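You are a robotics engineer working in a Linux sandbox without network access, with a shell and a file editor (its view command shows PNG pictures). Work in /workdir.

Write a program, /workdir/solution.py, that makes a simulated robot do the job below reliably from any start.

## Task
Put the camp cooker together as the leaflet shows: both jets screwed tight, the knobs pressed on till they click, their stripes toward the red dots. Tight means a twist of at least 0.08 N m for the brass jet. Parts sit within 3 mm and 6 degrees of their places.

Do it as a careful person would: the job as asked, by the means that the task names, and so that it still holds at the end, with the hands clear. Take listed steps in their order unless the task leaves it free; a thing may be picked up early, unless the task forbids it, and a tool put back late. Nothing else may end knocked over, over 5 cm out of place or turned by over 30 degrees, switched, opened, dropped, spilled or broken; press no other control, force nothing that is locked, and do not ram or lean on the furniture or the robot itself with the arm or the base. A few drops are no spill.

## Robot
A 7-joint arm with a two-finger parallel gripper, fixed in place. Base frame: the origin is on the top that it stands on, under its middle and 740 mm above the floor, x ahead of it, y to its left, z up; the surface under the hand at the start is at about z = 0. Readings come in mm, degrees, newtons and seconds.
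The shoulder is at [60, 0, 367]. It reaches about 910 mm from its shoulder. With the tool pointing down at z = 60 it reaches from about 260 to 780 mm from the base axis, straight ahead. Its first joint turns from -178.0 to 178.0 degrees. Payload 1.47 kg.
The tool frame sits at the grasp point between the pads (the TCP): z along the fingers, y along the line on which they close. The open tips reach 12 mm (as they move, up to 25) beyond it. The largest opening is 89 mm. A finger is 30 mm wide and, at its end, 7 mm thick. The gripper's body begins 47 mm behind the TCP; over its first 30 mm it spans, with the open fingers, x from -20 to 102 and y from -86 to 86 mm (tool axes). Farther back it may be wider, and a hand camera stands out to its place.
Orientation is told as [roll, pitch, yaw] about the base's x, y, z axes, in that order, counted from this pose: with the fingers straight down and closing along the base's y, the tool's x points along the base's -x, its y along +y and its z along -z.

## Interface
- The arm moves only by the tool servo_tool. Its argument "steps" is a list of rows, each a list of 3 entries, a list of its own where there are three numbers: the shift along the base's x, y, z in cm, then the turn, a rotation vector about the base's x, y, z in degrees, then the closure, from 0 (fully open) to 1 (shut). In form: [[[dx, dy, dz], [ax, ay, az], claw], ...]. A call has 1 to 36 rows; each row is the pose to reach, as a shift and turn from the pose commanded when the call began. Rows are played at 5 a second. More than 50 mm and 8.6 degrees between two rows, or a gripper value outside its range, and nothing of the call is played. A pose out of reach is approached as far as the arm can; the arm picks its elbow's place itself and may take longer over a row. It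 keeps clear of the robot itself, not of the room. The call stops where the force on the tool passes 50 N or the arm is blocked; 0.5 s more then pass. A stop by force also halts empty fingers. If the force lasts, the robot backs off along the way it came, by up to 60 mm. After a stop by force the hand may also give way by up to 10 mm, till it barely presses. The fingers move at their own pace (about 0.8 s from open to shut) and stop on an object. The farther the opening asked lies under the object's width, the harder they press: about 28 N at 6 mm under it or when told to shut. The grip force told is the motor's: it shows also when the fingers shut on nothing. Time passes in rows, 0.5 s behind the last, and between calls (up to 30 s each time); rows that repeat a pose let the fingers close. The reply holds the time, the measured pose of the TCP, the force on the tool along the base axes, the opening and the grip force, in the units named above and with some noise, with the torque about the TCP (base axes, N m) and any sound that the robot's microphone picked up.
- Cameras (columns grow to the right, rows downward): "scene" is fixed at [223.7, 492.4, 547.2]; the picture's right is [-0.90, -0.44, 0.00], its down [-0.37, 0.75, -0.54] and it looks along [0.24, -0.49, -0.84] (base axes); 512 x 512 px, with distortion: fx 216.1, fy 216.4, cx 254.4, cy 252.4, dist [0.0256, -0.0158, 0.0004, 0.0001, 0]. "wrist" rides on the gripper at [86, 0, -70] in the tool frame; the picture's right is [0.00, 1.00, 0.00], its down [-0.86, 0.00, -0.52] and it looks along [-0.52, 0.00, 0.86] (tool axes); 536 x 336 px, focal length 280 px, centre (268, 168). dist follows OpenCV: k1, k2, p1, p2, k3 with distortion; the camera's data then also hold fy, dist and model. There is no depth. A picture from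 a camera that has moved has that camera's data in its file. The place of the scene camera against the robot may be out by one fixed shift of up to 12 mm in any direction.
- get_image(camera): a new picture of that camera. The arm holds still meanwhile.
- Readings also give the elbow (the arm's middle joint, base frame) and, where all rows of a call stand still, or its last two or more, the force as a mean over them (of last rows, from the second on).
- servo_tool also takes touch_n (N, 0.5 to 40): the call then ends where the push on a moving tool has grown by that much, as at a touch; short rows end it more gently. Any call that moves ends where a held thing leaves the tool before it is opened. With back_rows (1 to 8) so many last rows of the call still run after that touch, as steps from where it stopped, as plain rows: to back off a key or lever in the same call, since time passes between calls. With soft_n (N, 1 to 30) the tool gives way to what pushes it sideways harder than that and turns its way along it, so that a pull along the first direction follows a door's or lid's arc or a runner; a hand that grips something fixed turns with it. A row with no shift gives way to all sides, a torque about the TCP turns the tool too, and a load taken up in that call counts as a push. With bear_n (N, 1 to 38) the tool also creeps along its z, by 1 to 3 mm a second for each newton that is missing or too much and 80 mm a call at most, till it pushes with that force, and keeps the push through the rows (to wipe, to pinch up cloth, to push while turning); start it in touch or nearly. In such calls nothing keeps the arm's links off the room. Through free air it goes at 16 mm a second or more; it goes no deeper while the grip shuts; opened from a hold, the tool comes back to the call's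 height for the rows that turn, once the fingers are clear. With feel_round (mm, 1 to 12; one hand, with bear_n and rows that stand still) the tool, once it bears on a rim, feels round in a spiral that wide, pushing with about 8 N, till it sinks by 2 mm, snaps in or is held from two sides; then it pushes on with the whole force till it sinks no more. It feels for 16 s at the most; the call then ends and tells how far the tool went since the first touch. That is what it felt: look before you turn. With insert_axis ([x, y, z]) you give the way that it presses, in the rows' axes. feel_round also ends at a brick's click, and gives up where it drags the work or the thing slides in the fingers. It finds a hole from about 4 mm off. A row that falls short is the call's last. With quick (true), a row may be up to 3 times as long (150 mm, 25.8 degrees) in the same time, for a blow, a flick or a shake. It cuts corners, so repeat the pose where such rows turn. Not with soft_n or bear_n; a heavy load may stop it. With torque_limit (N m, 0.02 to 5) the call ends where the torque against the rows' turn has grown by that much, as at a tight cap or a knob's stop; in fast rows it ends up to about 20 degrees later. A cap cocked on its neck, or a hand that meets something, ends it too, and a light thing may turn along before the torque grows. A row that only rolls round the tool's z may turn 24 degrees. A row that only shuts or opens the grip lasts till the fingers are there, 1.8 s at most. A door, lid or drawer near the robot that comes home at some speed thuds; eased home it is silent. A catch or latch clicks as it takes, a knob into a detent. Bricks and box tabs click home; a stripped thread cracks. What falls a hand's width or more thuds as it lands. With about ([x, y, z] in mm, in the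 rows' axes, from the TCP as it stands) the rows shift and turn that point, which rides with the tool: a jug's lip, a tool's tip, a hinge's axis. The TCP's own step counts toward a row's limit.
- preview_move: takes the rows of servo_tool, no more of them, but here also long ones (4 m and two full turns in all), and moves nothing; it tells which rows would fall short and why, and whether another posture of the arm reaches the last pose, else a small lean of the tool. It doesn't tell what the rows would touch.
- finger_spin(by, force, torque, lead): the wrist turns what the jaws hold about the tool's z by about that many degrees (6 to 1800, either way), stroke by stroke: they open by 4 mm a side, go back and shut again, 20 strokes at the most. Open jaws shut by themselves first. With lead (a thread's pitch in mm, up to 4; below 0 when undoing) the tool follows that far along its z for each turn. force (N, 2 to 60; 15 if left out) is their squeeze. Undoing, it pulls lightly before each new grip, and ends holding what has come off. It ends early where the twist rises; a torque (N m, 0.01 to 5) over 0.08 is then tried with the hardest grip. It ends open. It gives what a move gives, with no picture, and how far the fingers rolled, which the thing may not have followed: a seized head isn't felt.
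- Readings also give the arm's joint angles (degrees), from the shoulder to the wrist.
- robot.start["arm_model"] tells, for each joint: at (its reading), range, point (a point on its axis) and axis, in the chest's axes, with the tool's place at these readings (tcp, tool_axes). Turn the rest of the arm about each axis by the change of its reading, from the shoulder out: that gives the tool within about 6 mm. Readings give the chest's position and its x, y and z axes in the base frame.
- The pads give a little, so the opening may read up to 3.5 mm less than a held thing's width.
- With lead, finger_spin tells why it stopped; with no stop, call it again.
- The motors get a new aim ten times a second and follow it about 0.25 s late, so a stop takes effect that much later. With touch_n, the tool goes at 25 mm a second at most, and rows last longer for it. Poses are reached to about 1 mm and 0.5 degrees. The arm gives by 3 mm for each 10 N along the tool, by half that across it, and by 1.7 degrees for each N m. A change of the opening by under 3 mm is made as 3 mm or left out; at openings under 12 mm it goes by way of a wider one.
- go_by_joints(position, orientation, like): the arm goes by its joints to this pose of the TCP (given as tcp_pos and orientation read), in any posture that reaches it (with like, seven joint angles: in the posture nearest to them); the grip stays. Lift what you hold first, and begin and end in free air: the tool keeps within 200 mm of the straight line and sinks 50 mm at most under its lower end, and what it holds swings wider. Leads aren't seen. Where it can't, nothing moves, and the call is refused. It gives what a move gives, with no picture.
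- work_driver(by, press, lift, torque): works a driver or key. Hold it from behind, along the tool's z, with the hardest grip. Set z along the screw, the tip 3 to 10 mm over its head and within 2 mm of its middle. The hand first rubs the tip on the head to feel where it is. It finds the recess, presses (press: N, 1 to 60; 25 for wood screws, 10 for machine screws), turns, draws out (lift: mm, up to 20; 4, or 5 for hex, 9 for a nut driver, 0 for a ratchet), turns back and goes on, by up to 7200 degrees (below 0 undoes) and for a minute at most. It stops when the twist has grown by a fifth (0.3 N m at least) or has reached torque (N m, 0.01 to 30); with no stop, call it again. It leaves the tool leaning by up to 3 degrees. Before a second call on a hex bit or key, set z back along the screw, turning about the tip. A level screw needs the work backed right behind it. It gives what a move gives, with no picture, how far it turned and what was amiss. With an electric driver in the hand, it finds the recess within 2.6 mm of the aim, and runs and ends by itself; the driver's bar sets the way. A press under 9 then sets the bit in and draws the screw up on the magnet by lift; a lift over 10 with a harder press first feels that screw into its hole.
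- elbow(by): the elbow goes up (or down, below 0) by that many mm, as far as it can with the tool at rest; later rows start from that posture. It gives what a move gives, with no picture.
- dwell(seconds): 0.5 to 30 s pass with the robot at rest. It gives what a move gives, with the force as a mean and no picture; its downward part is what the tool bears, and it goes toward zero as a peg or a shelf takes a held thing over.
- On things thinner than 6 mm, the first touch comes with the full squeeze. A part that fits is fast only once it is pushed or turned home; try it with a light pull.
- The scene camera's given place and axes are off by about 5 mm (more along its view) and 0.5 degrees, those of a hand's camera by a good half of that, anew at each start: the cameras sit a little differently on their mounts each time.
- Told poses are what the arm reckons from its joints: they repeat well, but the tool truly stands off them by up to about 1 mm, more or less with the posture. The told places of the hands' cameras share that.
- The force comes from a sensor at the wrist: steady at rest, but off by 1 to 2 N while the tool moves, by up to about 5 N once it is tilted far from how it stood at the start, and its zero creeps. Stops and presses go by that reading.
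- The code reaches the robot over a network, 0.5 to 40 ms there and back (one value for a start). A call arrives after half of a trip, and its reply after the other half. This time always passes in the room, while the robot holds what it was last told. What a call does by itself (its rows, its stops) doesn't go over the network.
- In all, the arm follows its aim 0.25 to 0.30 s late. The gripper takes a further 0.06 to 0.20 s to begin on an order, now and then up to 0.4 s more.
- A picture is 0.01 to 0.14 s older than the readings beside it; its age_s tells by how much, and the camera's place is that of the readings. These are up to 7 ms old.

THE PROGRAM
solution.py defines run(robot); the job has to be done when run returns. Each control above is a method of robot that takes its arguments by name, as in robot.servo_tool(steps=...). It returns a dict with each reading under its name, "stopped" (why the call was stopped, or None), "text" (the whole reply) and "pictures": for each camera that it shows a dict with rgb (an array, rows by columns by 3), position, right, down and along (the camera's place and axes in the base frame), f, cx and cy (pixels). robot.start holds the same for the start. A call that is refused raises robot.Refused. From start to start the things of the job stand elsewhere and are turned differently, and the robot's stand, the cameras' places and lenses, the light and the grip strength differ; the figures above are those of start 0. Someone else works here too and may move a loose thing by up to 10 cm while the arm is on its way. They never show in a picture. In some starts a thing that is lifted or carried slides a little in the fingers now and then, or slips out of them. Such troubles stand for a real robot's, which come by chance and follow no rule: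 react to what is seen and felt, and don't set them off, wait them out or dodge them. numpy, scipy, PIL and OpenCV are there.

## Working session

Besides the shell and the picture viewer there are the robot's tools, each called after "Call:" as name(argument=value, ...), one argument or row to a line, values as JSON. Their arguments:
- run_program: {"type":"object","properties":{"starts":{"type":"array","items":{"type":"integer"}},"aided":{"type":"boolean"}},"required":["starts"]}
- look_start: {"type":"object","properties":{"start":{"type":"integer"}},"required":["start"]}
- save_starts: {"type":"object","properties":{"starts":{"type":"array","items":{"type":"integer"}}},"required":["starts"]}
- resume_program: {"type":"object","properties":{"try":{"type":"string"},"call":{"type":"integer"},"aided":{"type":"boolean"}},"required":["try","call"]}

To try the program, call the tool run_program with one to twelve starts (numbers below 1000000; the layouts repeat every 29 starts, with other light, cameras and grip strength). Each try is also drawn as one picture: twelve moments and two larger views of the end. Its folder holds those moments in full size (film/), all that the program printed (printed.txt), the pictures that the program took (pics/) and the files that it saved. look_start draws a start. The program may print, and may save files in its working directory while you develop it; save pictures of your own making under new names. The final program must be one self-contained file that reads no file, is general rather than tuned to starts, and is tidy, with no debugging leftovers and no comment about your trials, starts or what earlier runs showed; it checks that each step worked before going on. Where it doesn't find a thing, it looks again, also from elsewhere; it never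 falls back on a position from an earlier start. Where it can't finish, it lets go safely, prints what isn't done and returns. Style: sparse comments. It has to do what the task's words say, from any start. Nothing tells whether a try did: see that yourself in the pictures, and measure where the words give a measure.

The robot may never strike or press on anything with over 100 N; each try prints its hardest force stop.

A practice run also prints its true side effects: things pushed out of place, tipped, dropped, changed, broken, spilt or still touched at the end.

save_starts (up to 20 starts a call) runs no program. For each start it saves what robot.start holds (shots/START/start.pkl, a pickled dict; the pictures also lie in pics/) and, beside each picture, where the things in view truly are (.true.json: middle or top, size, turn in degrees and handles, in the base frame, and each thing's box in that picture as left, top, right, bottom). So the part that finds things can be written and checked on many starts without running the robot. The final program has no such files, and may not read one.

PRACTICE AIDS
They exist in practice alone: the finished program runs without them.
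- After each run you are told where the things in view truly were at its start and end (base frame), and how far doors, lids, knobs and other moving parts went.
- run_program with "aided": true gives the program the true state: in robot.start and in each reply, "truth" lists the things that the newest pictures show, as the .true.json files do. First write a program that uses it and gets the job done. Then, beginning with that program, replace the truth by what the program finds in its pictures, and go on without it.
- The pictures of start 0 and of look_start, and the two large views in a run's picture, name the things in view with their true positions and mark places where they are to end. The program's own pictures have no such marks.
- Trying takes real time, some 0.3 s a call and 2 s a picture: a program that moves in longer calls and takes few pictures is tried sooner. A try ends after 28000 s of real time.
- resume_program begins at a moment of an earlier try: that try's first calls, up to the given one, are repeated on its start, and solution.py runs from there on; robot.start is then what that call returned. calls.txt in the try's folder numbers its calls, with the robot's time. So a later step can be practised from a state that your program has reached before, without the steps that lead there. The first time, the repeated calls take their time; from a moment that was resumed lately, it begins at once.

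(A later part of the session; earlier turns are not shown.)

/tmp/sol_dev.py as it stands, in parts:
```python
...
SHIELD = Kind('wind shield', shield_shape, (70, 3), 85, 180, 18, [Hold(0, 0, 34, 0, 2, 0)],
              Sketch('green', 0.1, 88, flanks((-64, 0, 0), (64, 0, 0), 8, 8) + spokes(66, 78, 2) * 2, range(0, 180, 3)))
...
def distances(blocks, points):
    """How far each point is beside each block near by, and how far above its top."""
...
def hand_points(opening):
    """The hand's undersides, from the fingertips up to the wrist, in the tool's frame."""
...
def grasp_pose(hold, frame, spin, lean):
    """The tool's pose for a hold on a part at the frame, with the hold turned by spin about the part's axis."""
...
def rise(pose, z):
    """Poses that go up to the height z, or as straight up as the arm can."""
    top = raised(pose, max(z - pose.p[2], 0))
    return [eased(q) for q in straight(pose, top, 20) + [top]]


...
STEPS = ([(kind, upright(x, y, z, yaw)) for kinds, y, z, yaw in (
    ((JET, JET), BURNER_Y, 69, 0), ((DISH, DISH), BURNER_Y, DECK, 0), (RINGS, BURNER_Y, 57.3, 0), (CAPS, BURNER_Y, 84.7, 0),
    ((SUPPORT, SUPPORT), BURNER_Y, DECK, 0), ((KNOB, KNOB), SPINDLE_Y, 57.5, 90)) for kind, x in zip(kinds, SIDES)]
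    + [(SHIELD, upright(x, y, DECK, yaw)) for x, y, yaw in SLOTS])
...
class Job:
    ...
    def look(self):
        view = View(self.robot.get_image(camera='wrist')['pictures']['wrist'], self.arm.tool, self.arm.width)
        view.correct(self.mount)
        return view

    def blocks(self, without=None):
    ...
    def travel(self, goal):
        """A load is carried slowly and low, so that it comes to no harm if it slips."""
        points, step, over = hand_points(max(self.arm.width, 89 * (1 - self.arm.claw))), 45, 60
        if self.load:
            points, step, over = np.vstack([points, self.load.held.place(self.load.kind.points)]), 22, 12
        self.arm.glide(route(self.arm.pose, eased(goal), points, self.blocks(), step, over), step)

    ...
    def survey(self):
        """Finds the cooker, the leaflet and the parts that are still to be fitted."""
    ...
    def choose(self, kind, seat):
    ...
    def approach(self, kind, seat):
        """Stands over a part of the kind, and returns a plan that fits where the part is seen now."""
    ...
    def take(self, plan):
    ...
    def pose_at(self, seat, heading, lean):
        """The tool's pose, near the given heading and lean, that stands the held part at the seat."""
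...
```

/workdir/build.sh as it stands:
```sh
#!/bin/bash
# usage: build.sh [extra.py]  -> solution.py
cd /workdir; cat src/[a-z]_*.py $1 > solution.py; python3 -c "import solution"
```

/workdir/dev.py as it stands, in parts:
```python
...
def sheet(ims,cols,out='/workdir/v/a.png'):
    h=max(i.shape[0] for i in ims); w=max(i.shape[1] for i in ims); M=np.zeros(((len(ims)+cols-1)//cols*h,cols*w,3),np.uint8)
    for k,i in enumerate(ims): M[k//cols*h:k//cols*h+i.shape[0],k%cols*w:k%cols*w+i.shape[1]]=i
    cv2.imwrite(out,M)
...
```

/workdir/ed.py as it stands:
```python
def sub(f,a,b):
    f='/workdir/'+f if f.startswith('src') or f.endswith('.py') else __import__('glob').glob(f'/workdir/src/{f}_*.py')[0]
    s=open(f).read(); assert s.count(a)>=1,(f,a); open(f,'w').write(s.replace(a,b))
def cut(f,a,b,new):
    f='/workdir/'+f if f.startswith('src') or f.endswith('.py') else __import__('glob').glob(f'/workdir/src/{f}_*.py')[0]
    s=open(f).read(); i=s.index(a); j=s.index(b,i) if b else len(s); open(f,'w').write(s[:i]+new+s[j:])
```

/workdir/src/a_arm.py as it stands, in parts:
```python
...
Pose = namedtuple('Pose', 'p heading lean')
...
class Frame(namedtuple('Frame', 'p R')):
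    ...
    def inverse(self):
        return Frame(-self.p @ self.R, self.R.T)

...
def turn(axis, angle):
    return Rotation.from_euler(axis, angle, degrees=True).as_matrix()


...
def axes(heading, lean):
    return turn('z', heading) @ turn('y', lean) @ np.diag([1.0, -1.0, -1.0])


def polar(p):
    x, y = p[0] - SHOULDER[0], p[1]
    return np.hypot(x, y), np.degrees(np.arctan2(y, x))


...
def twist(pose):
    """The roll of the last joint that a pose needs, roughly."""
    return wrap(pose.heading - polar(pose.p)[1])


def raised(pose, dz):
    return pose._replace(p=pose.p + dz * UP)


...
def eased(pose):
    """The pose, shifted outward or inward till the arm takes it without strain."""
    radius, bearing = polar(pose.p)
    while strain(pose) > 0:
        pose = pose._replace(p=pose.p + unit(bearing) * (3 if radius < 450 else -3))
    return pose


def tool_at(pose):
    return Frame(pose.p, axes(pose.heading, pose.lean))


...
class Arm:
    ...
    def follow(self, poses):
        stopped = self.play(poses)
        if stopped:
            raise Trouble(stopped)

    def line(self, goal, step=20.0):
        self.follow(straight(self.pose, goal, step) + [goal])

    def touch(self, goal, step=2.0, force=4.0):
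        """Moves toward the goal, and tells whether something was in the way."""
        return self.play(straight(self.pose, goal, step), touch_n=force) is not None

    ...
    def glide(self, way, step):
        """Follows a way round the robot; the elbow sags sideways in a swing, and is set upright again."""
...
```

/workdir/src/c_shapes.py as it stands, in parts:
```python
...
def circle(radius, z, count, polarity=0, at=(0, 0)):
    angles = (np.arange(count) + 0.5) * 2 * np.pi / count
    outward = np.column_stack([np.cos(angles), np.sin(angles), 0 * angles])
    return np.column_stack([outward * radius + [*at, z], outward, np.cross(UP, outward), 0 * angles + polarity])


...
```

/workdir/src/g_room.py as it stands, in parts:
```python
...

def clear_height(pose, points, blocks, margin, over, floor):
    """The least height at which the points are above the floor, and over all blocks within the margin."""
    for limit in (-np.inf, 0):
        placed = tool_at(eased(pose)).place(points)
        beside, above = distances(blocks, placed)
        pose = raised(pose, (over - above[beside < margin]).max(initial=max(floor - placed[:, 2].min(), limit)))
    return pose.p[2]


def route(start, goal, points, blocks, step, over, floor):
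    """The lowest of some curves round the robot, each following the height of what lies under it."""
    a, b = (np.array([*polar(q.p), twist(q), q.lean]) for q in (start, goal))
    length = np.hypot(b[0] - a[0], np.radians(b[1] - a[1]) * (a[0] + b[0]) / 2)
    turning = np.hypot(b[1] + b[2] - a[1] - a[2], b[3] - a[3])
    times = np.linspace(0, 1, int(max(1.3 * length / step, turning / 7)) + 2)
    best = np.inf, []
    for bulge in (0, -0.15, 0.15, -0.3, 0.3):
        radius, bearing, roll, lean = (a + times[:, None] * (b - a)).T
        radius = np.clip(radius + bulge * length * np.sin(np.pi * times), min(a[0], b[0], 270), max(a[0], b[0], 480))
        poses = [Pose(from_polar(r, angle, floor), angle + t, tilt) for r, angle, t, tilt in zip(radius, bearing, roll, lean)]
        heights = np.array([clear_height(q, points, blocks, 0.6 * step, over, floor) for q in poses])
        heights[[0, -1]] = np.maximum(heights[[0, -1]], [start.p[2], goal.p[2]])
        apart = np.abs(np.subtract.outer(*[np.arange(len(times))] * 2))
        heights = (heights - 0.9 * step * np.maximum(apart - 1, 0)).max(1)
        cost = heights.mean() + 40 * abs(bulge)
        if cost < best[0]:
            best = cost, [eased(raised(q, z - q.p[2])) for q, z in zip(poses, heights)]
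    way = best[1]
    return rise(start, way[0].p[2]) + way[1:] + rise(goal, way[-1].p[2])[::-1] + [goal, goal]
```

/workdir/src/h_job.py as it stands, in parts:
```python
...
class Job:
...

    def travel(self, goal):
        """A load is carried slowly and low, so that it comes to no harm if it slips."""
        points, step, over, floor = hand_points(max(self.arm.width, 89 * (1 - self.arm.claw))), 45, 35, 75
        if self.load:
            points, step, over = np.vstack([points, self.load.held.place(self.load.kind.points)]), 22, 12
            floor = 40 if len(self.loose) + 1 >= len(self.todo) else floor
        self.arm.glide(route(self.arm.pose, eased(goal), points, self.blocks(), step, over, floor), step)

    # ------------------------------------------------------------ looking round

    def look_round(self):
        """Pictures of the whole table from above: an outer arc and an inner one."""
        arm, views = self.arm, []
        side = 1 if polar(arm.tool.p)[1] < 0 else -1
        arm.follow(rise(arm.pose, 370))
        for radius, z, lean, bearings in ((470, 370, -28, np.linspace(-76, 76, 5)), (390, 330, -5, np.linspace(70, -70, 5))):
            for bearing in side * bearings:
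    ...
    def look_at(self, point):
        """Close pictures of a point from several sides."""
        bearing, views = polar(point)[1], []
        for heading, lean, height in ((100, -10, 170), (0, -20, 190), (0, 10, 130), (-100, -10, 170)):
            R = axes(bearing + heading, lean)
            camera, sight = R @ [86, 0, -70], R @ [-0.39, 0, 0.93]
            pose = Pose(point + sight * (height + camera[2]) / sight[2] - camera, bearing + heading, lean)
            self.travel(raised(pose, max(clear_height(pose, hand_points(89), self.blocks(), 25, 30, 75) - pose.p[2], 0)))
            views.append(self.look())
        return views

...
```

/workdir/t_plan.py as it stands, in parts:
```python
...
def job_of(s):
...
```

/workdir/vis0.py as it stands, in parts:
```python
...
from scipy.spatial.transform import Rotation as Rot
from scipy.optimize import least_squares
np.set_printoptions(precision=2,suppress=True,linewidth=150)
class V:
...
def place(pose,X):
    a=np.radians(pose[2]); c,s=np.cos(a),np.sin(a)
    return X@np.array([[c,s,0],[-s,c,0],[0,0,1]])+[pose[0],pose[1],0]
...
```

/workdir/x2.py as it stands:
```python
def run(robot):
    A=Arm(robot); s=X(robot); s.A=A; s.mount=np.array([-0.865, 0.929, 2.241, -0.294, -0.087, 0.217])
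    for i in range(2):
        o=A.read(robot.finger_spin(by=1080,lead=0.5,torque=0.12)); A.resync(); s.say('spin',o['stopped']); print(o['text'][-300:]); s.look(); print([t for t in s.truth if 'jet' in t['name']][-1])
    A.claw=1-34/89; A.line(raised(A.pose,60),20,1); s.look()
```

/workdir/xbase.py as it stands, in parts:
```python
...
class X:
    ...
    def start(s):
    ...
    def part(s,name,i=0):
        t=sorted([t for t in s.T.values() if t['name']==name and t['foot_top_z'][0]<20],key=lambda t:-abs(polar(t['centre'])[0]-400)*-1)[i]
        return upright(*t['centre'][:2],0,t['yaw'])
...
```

```bash
cd /workdir && cut -c1-120 runs/034_start5/log.txt | head -40; echo; cut -c1-120 runs/034_start8/log.txt | head -32
```

```text
[50 64s] SURVEY 15 of 16 [281.4  34.5  -0.5] -86.4 [ 2.2 -1.4  3.6  0.1 -0.6  0.9] [564.  42.   0.]
[50 64s] BRASS JET [  52.1 -283.7] cost 2 lean 0  r283 b-91 t1 r253 b27 t-3
[58 85s]     find_again [-0.3  1.1  0. ] [0. 0. 0.] 1.00
[63 90s]     take [-1.3  0.5  0. ] [ 0.  0. -0.] 0.39
[64 91s]     width 15.6
[73 106s]     check_load [-0.   0.3 -0.7] [-0. -0. -0.] 1.00
[73 106s]     check_case [-0.7 -2.3  0.1] [-0.   0.  -0.2] 0.88
[75 109s]     touch [ 0.1  0.2 12.8] [ 0.2 -0.1 -0.1] w 15.6
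[78 113s]     touch [ 0.3  0.2 12.5] [ 0.2 -0.2  0. ] w 15.6
[81 116s]     touch [ 0.1 -0.7 13.3] [-0.2 -0.1  0. ] w 15.6
[84 120s]     touch [ 0.1  0.7 13.2] [0.1 0.  0.1] w 15.6
[87 123s]     touch [-0.7  0.3 13.3] [0.3 0.1 0.3] w 15.6
[90 128s]     touch [ 0.1 -0.6  9. ] [ 0.  -0.4  0.2] w 15.2
[93 178s] spin [282.1, 116.6, 99.9] None 720.0 6 [0.05, 0.03, 0.0] 24.4
[96 234s] spin [282.3, 116.9, 99.0] the twist at the wrist rose to the torque asked for 700.0 7 [-0.03, 0.04, 0.01] 24.4
[100 238s]     check_seated [-0.4  0.7  0. ] [-0.  0.  0.] 1.00
[100 238s] BRASS JET [ 360.4 -186.4] cost 2 lean 0  r353 b-31 t-38 r237 b-10 t4
[105 245s]     find_again [-2.2  0.5 -0. ] [0. 0. 0.] 1.00
[110 251s]     take [-1.4  0.1 -0. ] [ 0.  0. -0.] 0.41
[111 252s]     width 15.9
[131 284s] DRIP DISH [176.  496.4] cost 3 lean 0  r506 b72 t-2 r245 b17 t-4
[141 299s]     find_again [-0.8 -0.9 -0. ] [ 0. -0.  0.] 0.72
[146 304s]     take [-0.  1. -0.] [ 0.  0. -0.] 0.44
[147 305s]     width 5.2
[150 314s]     check_load [-0.   0.1 -0.4] [-0. -0.  0.] 0.60
[150 314s]     check_case [ 0.1 -0.7  0.2] [ 0.   0.  -0.1] 0.71
[152 318s]     touch [-0.2 -0.1 16.3] [0.  0.5 0.5] w 5.2
[155 322s]     touch [ 0.7  0.2 18. ] [ 0.6 -0.3  0.5] w 5.2
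[158 326s]     touch [ 0.3 -0.2 16.7] [ 0.7 -0.3  0. ] w 5.2
[161 330s]     touch [-0.5  0.1 16.3] [ 0.8  0.1 -0.1] w 5.2
[164 334s]     touch [ 0.4  0.  17.3] [ 0.8 -0.2  0.5] w 5.2
[167 338s]     touch [-0.   0.1 17.7] [ 0.7 -0.1  0. ] w 5.2
[170 342s]     touch [-1.3  0.1 15.3] [ 0.2 -0.2 -0.2] w 5.2
[173 347s]     touch [ 1.   0.2 15.5] [ 0.3  0.5 -0.4] w 5.2
[176 351s]     touch [-0.5 -0.6 16.4] [-0.1  0.   0.2] w 5.2
[179 355s]     touch [ 1.1  0.6 16. ] [ 0.7  0.2 -0.1] w 5.2
[182 359s]     touch [-1.2 -0.7 16.1] [ 0.2 -0.1  0.3] w 5.2
[185 364s]     touch [ 0.4  0.9 16.6] [1.  0.3 0.4] w 5.2
[188 367s]     touch [ 0.5 -0.9 17.6] [ 0.6 -0.1  0.4] w 5.2
[191 371s]     touch [-1.5  0.3 17.1] [0.8 0.1 0.1] w 5.2

[51 65s] SURVEY 16 of 16 [301.1  83.7  -0.1] -90.5 [ 0.8 -0.8  4.9  0.2 -0.2  0. ] [554. 118.   0.]
[51 65s] BRASS JET [ 180.3 -182.5] cost 5 lean 0  r218 b-56 t-3 r299 b33 t-3
[61 88s]     find_again [ 0.3 -0.3 -0. ] [-0.  0. -0.] 0.94
[66 93s]     take [-0.1 -0.4 -0. ] [-0. -0. -0.] 0.57
[67 94s]     width 15.6
[75 110s]     check_load [-0.  -0.1  0.1] [ 0. -0.  0.] 1.00
[75 110s]     check_case [ 0.2 -0.1  0.3] [-0. -0.  0.] 0.96
[77 114s]     touch [ 0.1 -0.6 13. ] [ 0.1  0.4 -0.1] w 15.6
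[80 117s]     touch [ 0.1  0.1 13.6] [ 0.1  0.2 -0.4] w 15.6
[83 121s]     touch [ 0.4  0.4 13.5] [ 0.4 -0.2  0.2] w 15.6
[86 124s]     touch [ 0.1  0.1 13.8] [-0.2  0.2 -0.3] w 15.6
[89 128s]     touch [-0.4 -0.2 13.6] [-0.1 -0.1 -0.1] w 15.6
[92 131s]     touch [ 0.2 -0.4 13.8] [0.5 0.  0.1] w 15.6
[95 134s]     touch [-0.5  0.5 13.9] [0.2 0.1 0. ] w 15.6
[98 138s]     touch [ 0.3  0.  13.8] [ 0.3  0.3 -0.1] w 15.6
[101 141s]     touch [ 0.4 -0.3 13.7] [ 0.3  0.2 -0.2] w 15.6
[104 144s]     touch [-0.5  0.2 13.7] [-0.3  0.   0.3] w 15.6
[107 148s]     touch [ 0.2  0.1 13.8] [ 0.1  0.  -0.3] w 15.6
[110 151s]     touch [-0.5  0.3 13.8] [ 0.1  0.1 -0.3] w 15.6
[113 154s]     touch [ 0.2 -0.1 13.7] [-0.2  0.3  0.3] w 15.6
[116 158s]     touch [ 0.1 -0.5 13.6] [ 0.1  0.3 -0.2] w 15.6
[119 161s]     touch [ 0.   0.1 13.6] [ 0.1  0.  -0.1] w 15.6
[122 165s]     touch [-0.3  0.2 13.6] [0.2 0.2 0.2] w 15.6
[123 165s] TROUBLE the brass jet does not go into its seat
[132 186s]     touch [ 0.7 -0.4  3.3] [ 0.2  0.1 -0.3] w 15.6
[134 188s] BRASS JET [ 181.5 -183. ] cost 4 lean 0  r219 b-56 t-3 r249 b0 t-1
[138 193s]     find_again [ 0.   0.1 -0. ] [-0.  0.  0.] 1.00
[143 198s]     take [-0.3 -0.5 -0. ] [-0. -0.  0.] 0.62
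[144 199s]     width 15.6
[164 230s] DRIP DISH [251.6 553.4] cost 1 lean 0  r586 b66 t3 r285 b25 t-15
[174 246s]     find_again [ 0.8 -0.9  0. ] [ 0. -0.  0.] 0.95
[179 251s]     take [-0.6  0.7  0. ] [-0.  0.  0.] 0.89
```

```bash
cd /workdir
cp /tmp/x2.py drill1.py; python3 - <<'P'
from ed import *
sub('a',"from scipy.optimize import least_squares\n","from scipy.ndimage import gaussian_filter1d\nfrom scipy.optimize import least_squares\nfrom scipy.sparse import diags\nfrom scipy.sparse.csgraph import dijkstra\n")
cut('g',"def route(",None,'''def track(a, b, blocks, margin, care):
    """A smooth curve over the table from a to b; the more care, the farther it goes round things."""
    xs, ys = np.arange(-100, 760, 10), np.arange(-720, 720, 10)
    cells = np.array([(x, y, 0) for x in xs for y in ys], float)
    beside, above = distances(blocks, cells)
    height, radius = (-above * (beside < margin)).max(1), polar(cells.T)[0]
    toll = 1 + care * (2 * (height > 0) + height / 25) + np.maximum(270 - radius, 0) / 10 + np.maximum(radius - 500, 0) / 30
    steps = [(i, j) for i in range(-2, 3) for j in range(-2, 3) if np.gcd(i, j) == 1]
    graph = diags([toll * np.hypot(i, j) for i, j in steps], [i * len(ys) + j for i, j in steps], (len(cells), len(cells)))
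    first, last = (np.linalg.norm(cells[:, :2] - p[:2], axis=1).argmin() for p in (a, b))
    _, onward = dijkstra(graph, indices=last, return_predecessors=True)
    curve = [a[:2]]
    while first != last:
        first = onward[first]
        curve.append(cells[first, :2])
    return np.vstack([a[:2], gaussian_filter1d(np.array(curve[:-1] + [b[:2]]), 1.5, axis=0, mode='nearest')[1:-1], b[:2]])


def route(start, goal, centre, points, blocks, gait):
    """Poses that take the hand's points from start to goal, following the height of what lies under the centre's track."""
    a, b = (tool_at(q).place(centre) for q in (start, goal))
    curve = track(a, b, blocks, gait.berth, gait.care)
    along = np.cumsum([0, *np.linalg.norm(np.diff(curve, axis=0), axis=1) + 1e-6])
    first, last = (np.array([twist(q) + polar(q.p)[1] - polar(p)[1], q.lean]) for q, p in ((start, a), (goal, b)))
    times = np.linspace(0, 1, int(max(1.2 * along[-1] / gait.step, np.linalg.norm(last - first) / 7)) + 2)
    poses = []
    for t in times:
        p = np.array([*(np.interp(t * along[-1], along, c) for c in curve.T), gait.floor])
        roll, lean = first + t * (last - first)
        poses.append(Pose(p - axes(polar(p)[1] + roll, lean) @ centre, polar(p)[1] + roll, lean))
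    heights = np.array([clear_height(q, points, blocks, gait) for q in poses])
    heights[[0, -1]] = np.maximum(heights[[0, -1]], [start.p[2], goal.p[2]])
    apart = np.abs(np.subtract.outer(*[np.arange(len(times))] * 2))
    heights = (heights - 0.9 * gait.step * np.maximum(apart - 1, 0)).max(1)
    way = [eased(raised(q, z - q.p[2])) for q, z in zip(poses, heights)]
    return rise(start, heights[0]) + way[1:] + rise(goal, heights[-1])[::-1] + [goal, goal]
''')
cut('g',"def clear_height","def track",'''# A gait: the length of a row, the clearance over things and over the table, and how widely and keenly things are avoided.
Gait = namedtuple('Gait', 'step over floor berth care')
EMPTY, LADEN = Gait(45, 35, 75, 90, 0.1), Gait(22, 12, 38, 12, 1.0)


def clear_height(pose, points, blocks, gait):
    """The least height at which the points are clear of the table and of all blocks near by."""
    for limit in (-np.inf, 0):
        placed = tool_at(eased(pose)).place(points)
        beside, above = distances(blocks, placed)
        need = gait.over - above[beside < 0.6 * gait.step]
        pose = raised(pose, need.max(initial=max(gait.floor - placed[:, 2].min(), limit)))
    return pose.p[2]


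''')
cut('h',"    def travel(self, goal):","    # ------------------------------------------------------------ looking round",'''    def travel(self, goal):
        """A load goes slowly, low and over bare table, so that it comes to no harm if it slips."""
        arm, load = self.arm, self.load
        centre, points, gait = np.zeros(3), hand_points(max(arm.width, 89 * (1 - arm.claw))), EMPTY
        if load:
            centre, points = load.held.p, np.vstack([points, load.held.place(load.kind.points)])
            all_found = len(self.loose) + 1 >= len(self.todo)
            gait = LADEN._replace(berth=LADEN.berth + max(load.kind.half), floor=LADEN.floor if all_found else EMPTY.floor)
        arm.glide(route(arm.pose, eased(goal), centre, points, self.blocks(), gait), gait.step)

''')
sub('h',"self.blocks(), 25, 30, 75) -","self.blocks(), EMPTY) -")
P
cat > t_route.py <<'P'
import sys,time,cv2; sys.argv=sys.argv[:1]+['']+sys.argv[1:]
from t_plan import *
ims=[]
for s in map(int,sys.argv[2:]):
    job=job_of(s); im=np.full((430,680,3),255,np.uint8); px=lambda p:(int(340-p[1]/2),int(390-p[0]/2))
    C=np.array([(780-2*i,680-2*j,0) for i in range(0,430) for j in range(0,680)],float); be,ab=distances(job.blocks(),C); H=(-ab*(be<0)).max(1).reshape(430,680); im[:]=np.clip(255-(H>0)*40-H*1.2,0,255)[...,None]
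    for n,(kind,seat) in enumerate(STEPS):
        p=job.choose(kind,job.case*seat); job.loose=[q for q in job.loose if q is not p.part]
        a,b=grasp_pose(p.hold,p.part.frame,p.take,p.lean),grasp_pose(p.hold,p.seat,p.leave,p.lean)
        held=tool_at(a).inverse()*p.part.frame; pts=np.vstack([hand_points(p.hold.width),held.place(kind.points)])
        t=time.time(); w=route(raised(a,26 if kind is SHIELD else 5),eased(raised(b,kind.entry+20)),held.p,pts,job.blocks(),LADEN._replace(berth=12+max(kind.half))); t=time.time()-t
        col=[int(c) for c in cv2.applyColorMap(np.uint8([[n*16]]),cv2.COLORMAP_JET)[0,0]]
        for q in w: cv2.circle(im,px((tool_at(q)*held).p),2,col,-1)
        job.done.append((kind,seat))
    print(s,t); ims.append(im)
dev.sheet(ims,2)
P
./build.sh dbg.py; python3 t_route.py 0 5 8 10
```

```text
0 0.05385017395019531
5 0.0509648323059082
8 0.0534212589263916Traceback (most recent call last):
  File "/workdir/t_route.py", line 8, in <module>
    p=job.choose(kind,job.case*seat); job.loose=[q for q in job.loose if q is not p.part]
  File "/tmp/sol_dev.py", line 973, in choose
    raise Lost(f'no {kind.name} was found')
sol.Lost: no brass jet was found
```

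View /workdir/v/a.png

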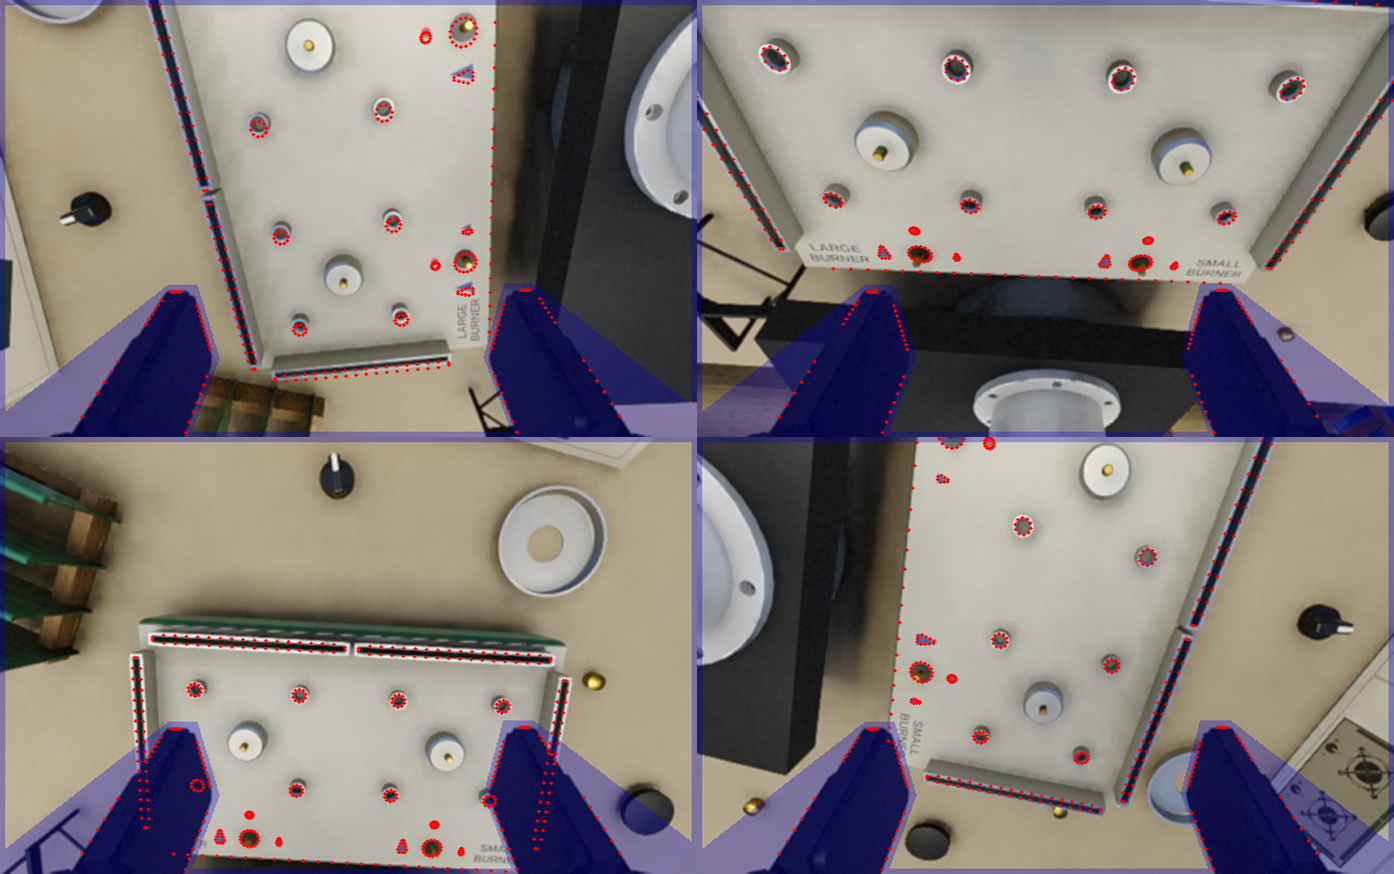

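```bash
cd /workdir && python3 t_route.py 0 5 8 9; cat > /tmp/x1.py <<'E'
def _run(robot):
    job = Job(robot); job.survey(); arm = job.arm
    kind, seat = job.todo[0]
    plan = job.approach(kind, job.case * seat); job.take(plan)
    for h, dz in ((0, 28), (0, 14)):
        job.travel(raised(job.pose_at(job.case * seat, plan.seat.yaw + plan.leave + h, 0), dz)); job.look()
    p0 = job.pose_at(job.case * seat, plan.seat.yaw + plan.leave, 0); R = turn('z', p0.heading)
    for dy in np.arange(-3.6, 3.7, 1.2):
        out = []
        for dx in np.arange(-3.6, 3.7, 1.2):
            aim = p0._replace(p=p0.p + R @ [dx, dy, 11])
            arm.line(aim); arm.touch(raised(aim, -11), 1.0, 3.0)
            d = (arm.tool.p - p0.p) @ R; out.append('%4.1f' % d[2])
            arm.follow([raised(arm.pose, 11 - d[2])])
        print('%4.1f' % dy, *out)
E
cat dbg.py /tmp/x1.py > /tmp/x.py; ./build.sh /tmp/x.py
```

```text
0 0.05526900291442871
5 0.0520477294921875
8 0.051171302795410156
9 0.0494389533996582
```

View /workdir/v/a.png

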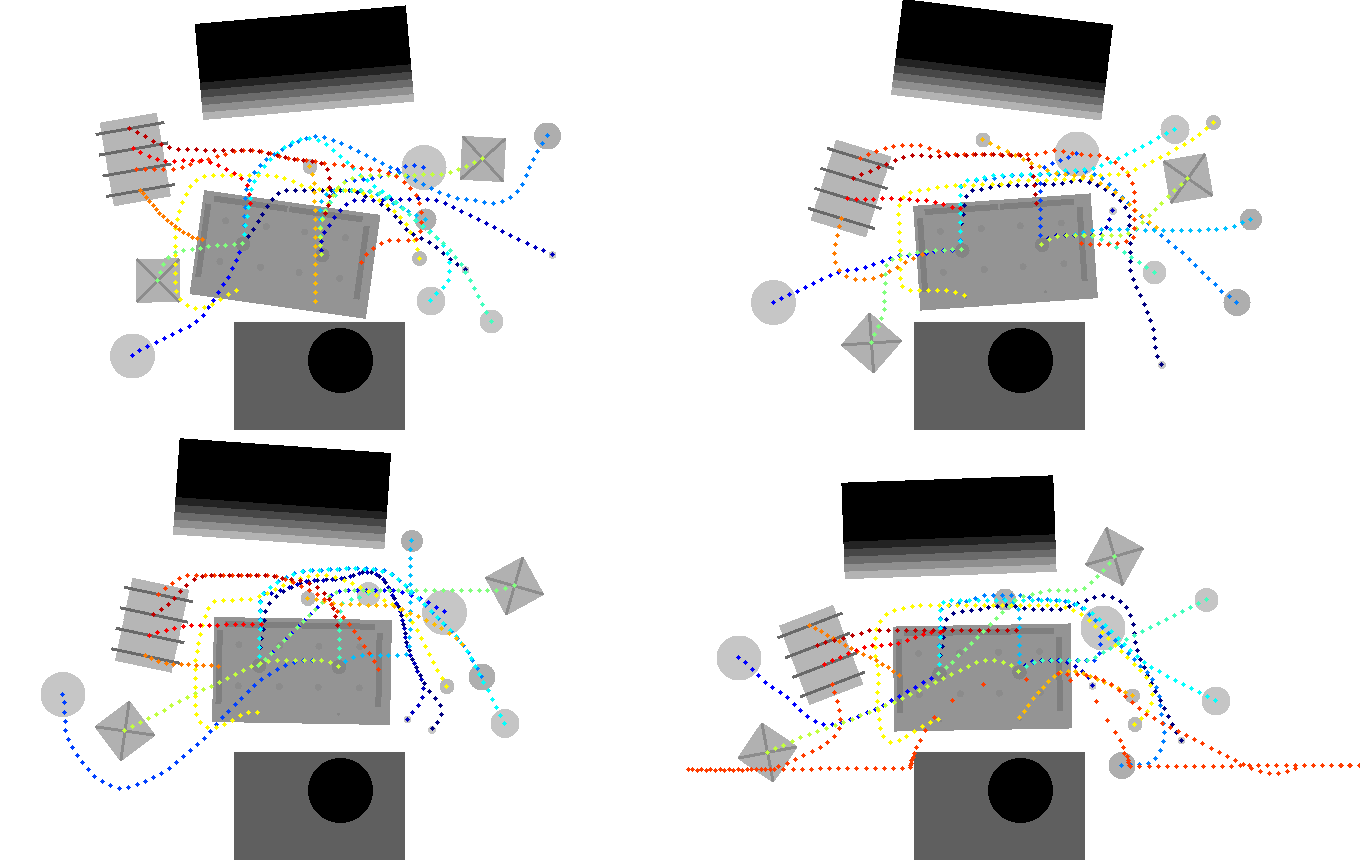

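Call:
run_program(
  starts=[5,8],
)

```text
start 5: the program ran to its end; ended at 294 s after 220 calls; force stops 0; side effects: ck jet1 is still touched; picture: runs/035_start5/film.png
truly, at the start (base frame, mm): cooker case middle [277.0, 30.0, 39.0], turned -86.0 degrees; drip dish middle [176.0, 494.0, 7.0], turned 35.0 degrees; large burner ring middle [176.0, -433.0, 17.0], turned 87.0 degrees; large burner cap middle [522.0, -309.0, 8.0], turned -93.0 degrees; pan support middle [95.0, 298.0, 31.0], turned 49.0 degrees; drip dish middle [473.0, -113.0, 7.0], turned -86.0 degrees; small burner ring middle [342.0, -461.0, 17.0], turned -40.0 degrees; small burner cap middle [236.0, -268.0, 8.0], turned 124.0 degrees; pan support middle [424.0, -335.0, 31.0], turned -80.0 degrees; wind shield middle [344.0, 358.0, 49.0], turned -107.0 degrees; wind shield middle [384.0, 345.0, 49.0], turned -107.0 degrees; wind shield middle [424.0, 333.0, 49.0], turned -107.0 degrees; wind shield middle [464.0, 320.0, 49.0], turned -107.0 degrees; brass jet middle [359.0, -185.0, 7.0], turned -76.0 degrees; gas knob middle [536.0, -386.0, 13.0], turned 122.0 degrees; gas knob middle [501.0, 75.0, 13.0], turned -74.0 degrees
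truly, at the end (base frame, mm): cooker case middle [276.0, 30.0, 39.0], turned -85.0 degrees; drip dish middle [176.0, 494.0, 7.0], turned 35.0 degrees; large burner ring middle [176.0, -433.0, 17.0], turned 87.0 degrees; large burner cap middle [522.0, -309.0, 8.0], turned -93.0 degrees; pan support middle [95.0, 298.0, 31.0], turned 49.0 degrees; drip dish middle [473.0, -113.0, 7.0], turned -86.0 degrees; small burner ring middle [342.0, -461.0, 17.0], turned -40.0 degrees; pan support middle [424.0, -335.0, 31.0], turned -80.0 degrees; wind shield middle [344.0, 358.0, 49.0], turned -107.0 degrees; wind shield middle [384.0, 345.0, 49.0], turned -107.0 degrees; wind shield middle [424.0, 333.0, 49.0], turned -107.0 degrees; wind shield middle [464.0, 320.0, 49.0], turned -107.0 degrees; gas knob middle [536.0, -386.0, 13.0], turned 122.0 degrees; brass jet middle [286.0, 120.0, 90.0], turned -44.0 degrees; gas knob middle [501.0, 75.0, 13.0], turned -74.0 degrees; shield rack middle [403.0, 340.0, 13.0], turned -107.0 degrees
-3.6  7.3  7.5  7.3  7.4  7.1  6.9  7.0
-2.4  7.2  6.9  6.7  6.7  6.6  6.5  6.3
-1.2  6.8  6.7  6.5  6.3  5.8  5.9  5.8
-0.0  6.5  6.2  5.8  5.6  5.7  5.5  5.3
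 1.2  6.1  5.7  5.7  5.4  5.3  5.1  5.1
 2.4  5.6  5.5  4.5  4.5  4.5  4.8  4.8
 3.6  5.6  5.3  5.5  1.1  5.2  5.0  4.8
[48 63s] SURVEY 15 of 16 [281.5  34.7  -0.3] -86.4 [ 2.3 -1.3  3.3  0.1 -0.6  0.9] [564.  46.   0.]
END 294.2 todo ['brass jet', 'brass jet', 'drip dish', 'drip dish', 'large burner ring', 'small burner ring', 'large burner cap', 'small burner cap', 'pan support', 'pan support', 'gas knob', 'gas knob', 'wind shield', 'wind shield', 'wind shield', 'wind shield']

start 8: the program ran to its end; ended at 282 s after 218 calls; force stops 0; side effects: ck jet1 is still touched; picture: runs/035_start8/film.png
truly, at the start (base frame, mm): cooker case middle [299.0, 77.0, 39.0], turned -91.0 degrees; drip dish middle [252.0, 555.0, 7.0], turned 91.0 degrees; large burner ring middle [287.0, -283.0, 17.0], turned 55.0 degrees; large burner cap middle [194.0, -329.0, 8.0], turned -112.0 degrees; pan support middle [179.0, 431.0, 31.0], turned 127.0 degrees; drip dish middle [416.0, -208.0, 7.0], turned -102.0 degrees; small burner ring middle [559.0, -143.0, 17.0], turned -173.0 degrees; small burner cap middle [453.0, -56.0, 8.0], turned 101.0 degrees; pan support middle [469.0, -348.0, 31.0], turned 29.0 degrees; wind shield middle [329.0, 390.0, 49.0], turned -102.0 degrees; wind shield middle [370.0, 381.0, 49.0], turned -102.0 degrees; wind shield middle [411.0, 373.0, 49.0], turned -102.0 degrees; wind shield middle [452.0, 364.0, 49.0], turned -102.0 degrees; gas knob middle [268.0, -213.0, 13.0], turned 174.0 degrees; gas knob middle [444.0, 65.0, 13.0], turned 115.0 degrees; cooker leaflet middle [653.0, 117.0, 133.0], turned -94.0 degrees
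truly, at the end (base frame, mm): cooker case middle [297.0, 77.0, 39.0], turned -90.0 degrees; drip dish middle [252.0, 555.0, 7.0], turned 91.0 degrees; large burner cap middle [194.0, -329.0, 8.0], turned -112.0 degrees; pan support middle [179.0, 431.0, 31.0], turned 127.0 degrees; small burner ring middle [559.0, -143.0, 17.0], turned -173.0 degrees; small burner cap middle [453.0, -56.0, 8.0], turned 101.0 degrees; pan support middle [469.0, -348.0, 31.0], turned 29.0 degrees; wind shield middle [329.0, 390.0, 49.0], turned -102.0 degrees; wind shield middle [370.0, 381.0, 49.0], turned -102.0 degrees; wind shield middle [411.0, 373.0, 49.0], turned -102.0 degrees; wind shield middle [452.0, 364.0, 49.0], turned -102.0 degrees; brass jet middle [314.0, 169.0, 88.0], turned 49.0 degrees; gas knob middle [444.0, 65.0, 13.0], turned 115.0 degrees; shield rack middle [389.0, 377.0, 13.0], turned -102.0 degrees; cooker leaflet middle [653.0, 117.0, 133.0], turned -94.0 degrees
-3.6  8.0  7.8  7.9  7.9  7.8  7.7  7.6
-2.4  7.7  7.7  7.6  7.7  7.6  7.5  7.3
-1.2  7.5  7.5  7.4  7.5  7.1  7.4  7.3
-0.0  7.2  7.4  6.0  6.9  3.0  7.4  7.3
 1.2  7.4  7.1  3.4  7.1  7.2  7.0  6.9
 2.4  7.2  6.6  7.1  7.0  6.9  6.7  6.6
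 3.6  7.2  7.0  7.0  6.7  6.6  6.4  6.3
[49 64s] SURVEY 16 of 16 [301.1  83.7  -0.2] -90.6 [ 1.1 -1.1  4.8  0.2 -0.3  0.1] [554. 118.   0.]
END 281.7 todo ['brass jet', 'brass jet', 'drip dish', 'drip dish', 'large burner ring', 'small burner ring', 'large burner cap', 'small burner cap', 'pan support', 'pan support', 'gas knob', 'gas knob', 'wind shield', 'wind shield', 'wind shield', 'wind shield']
```

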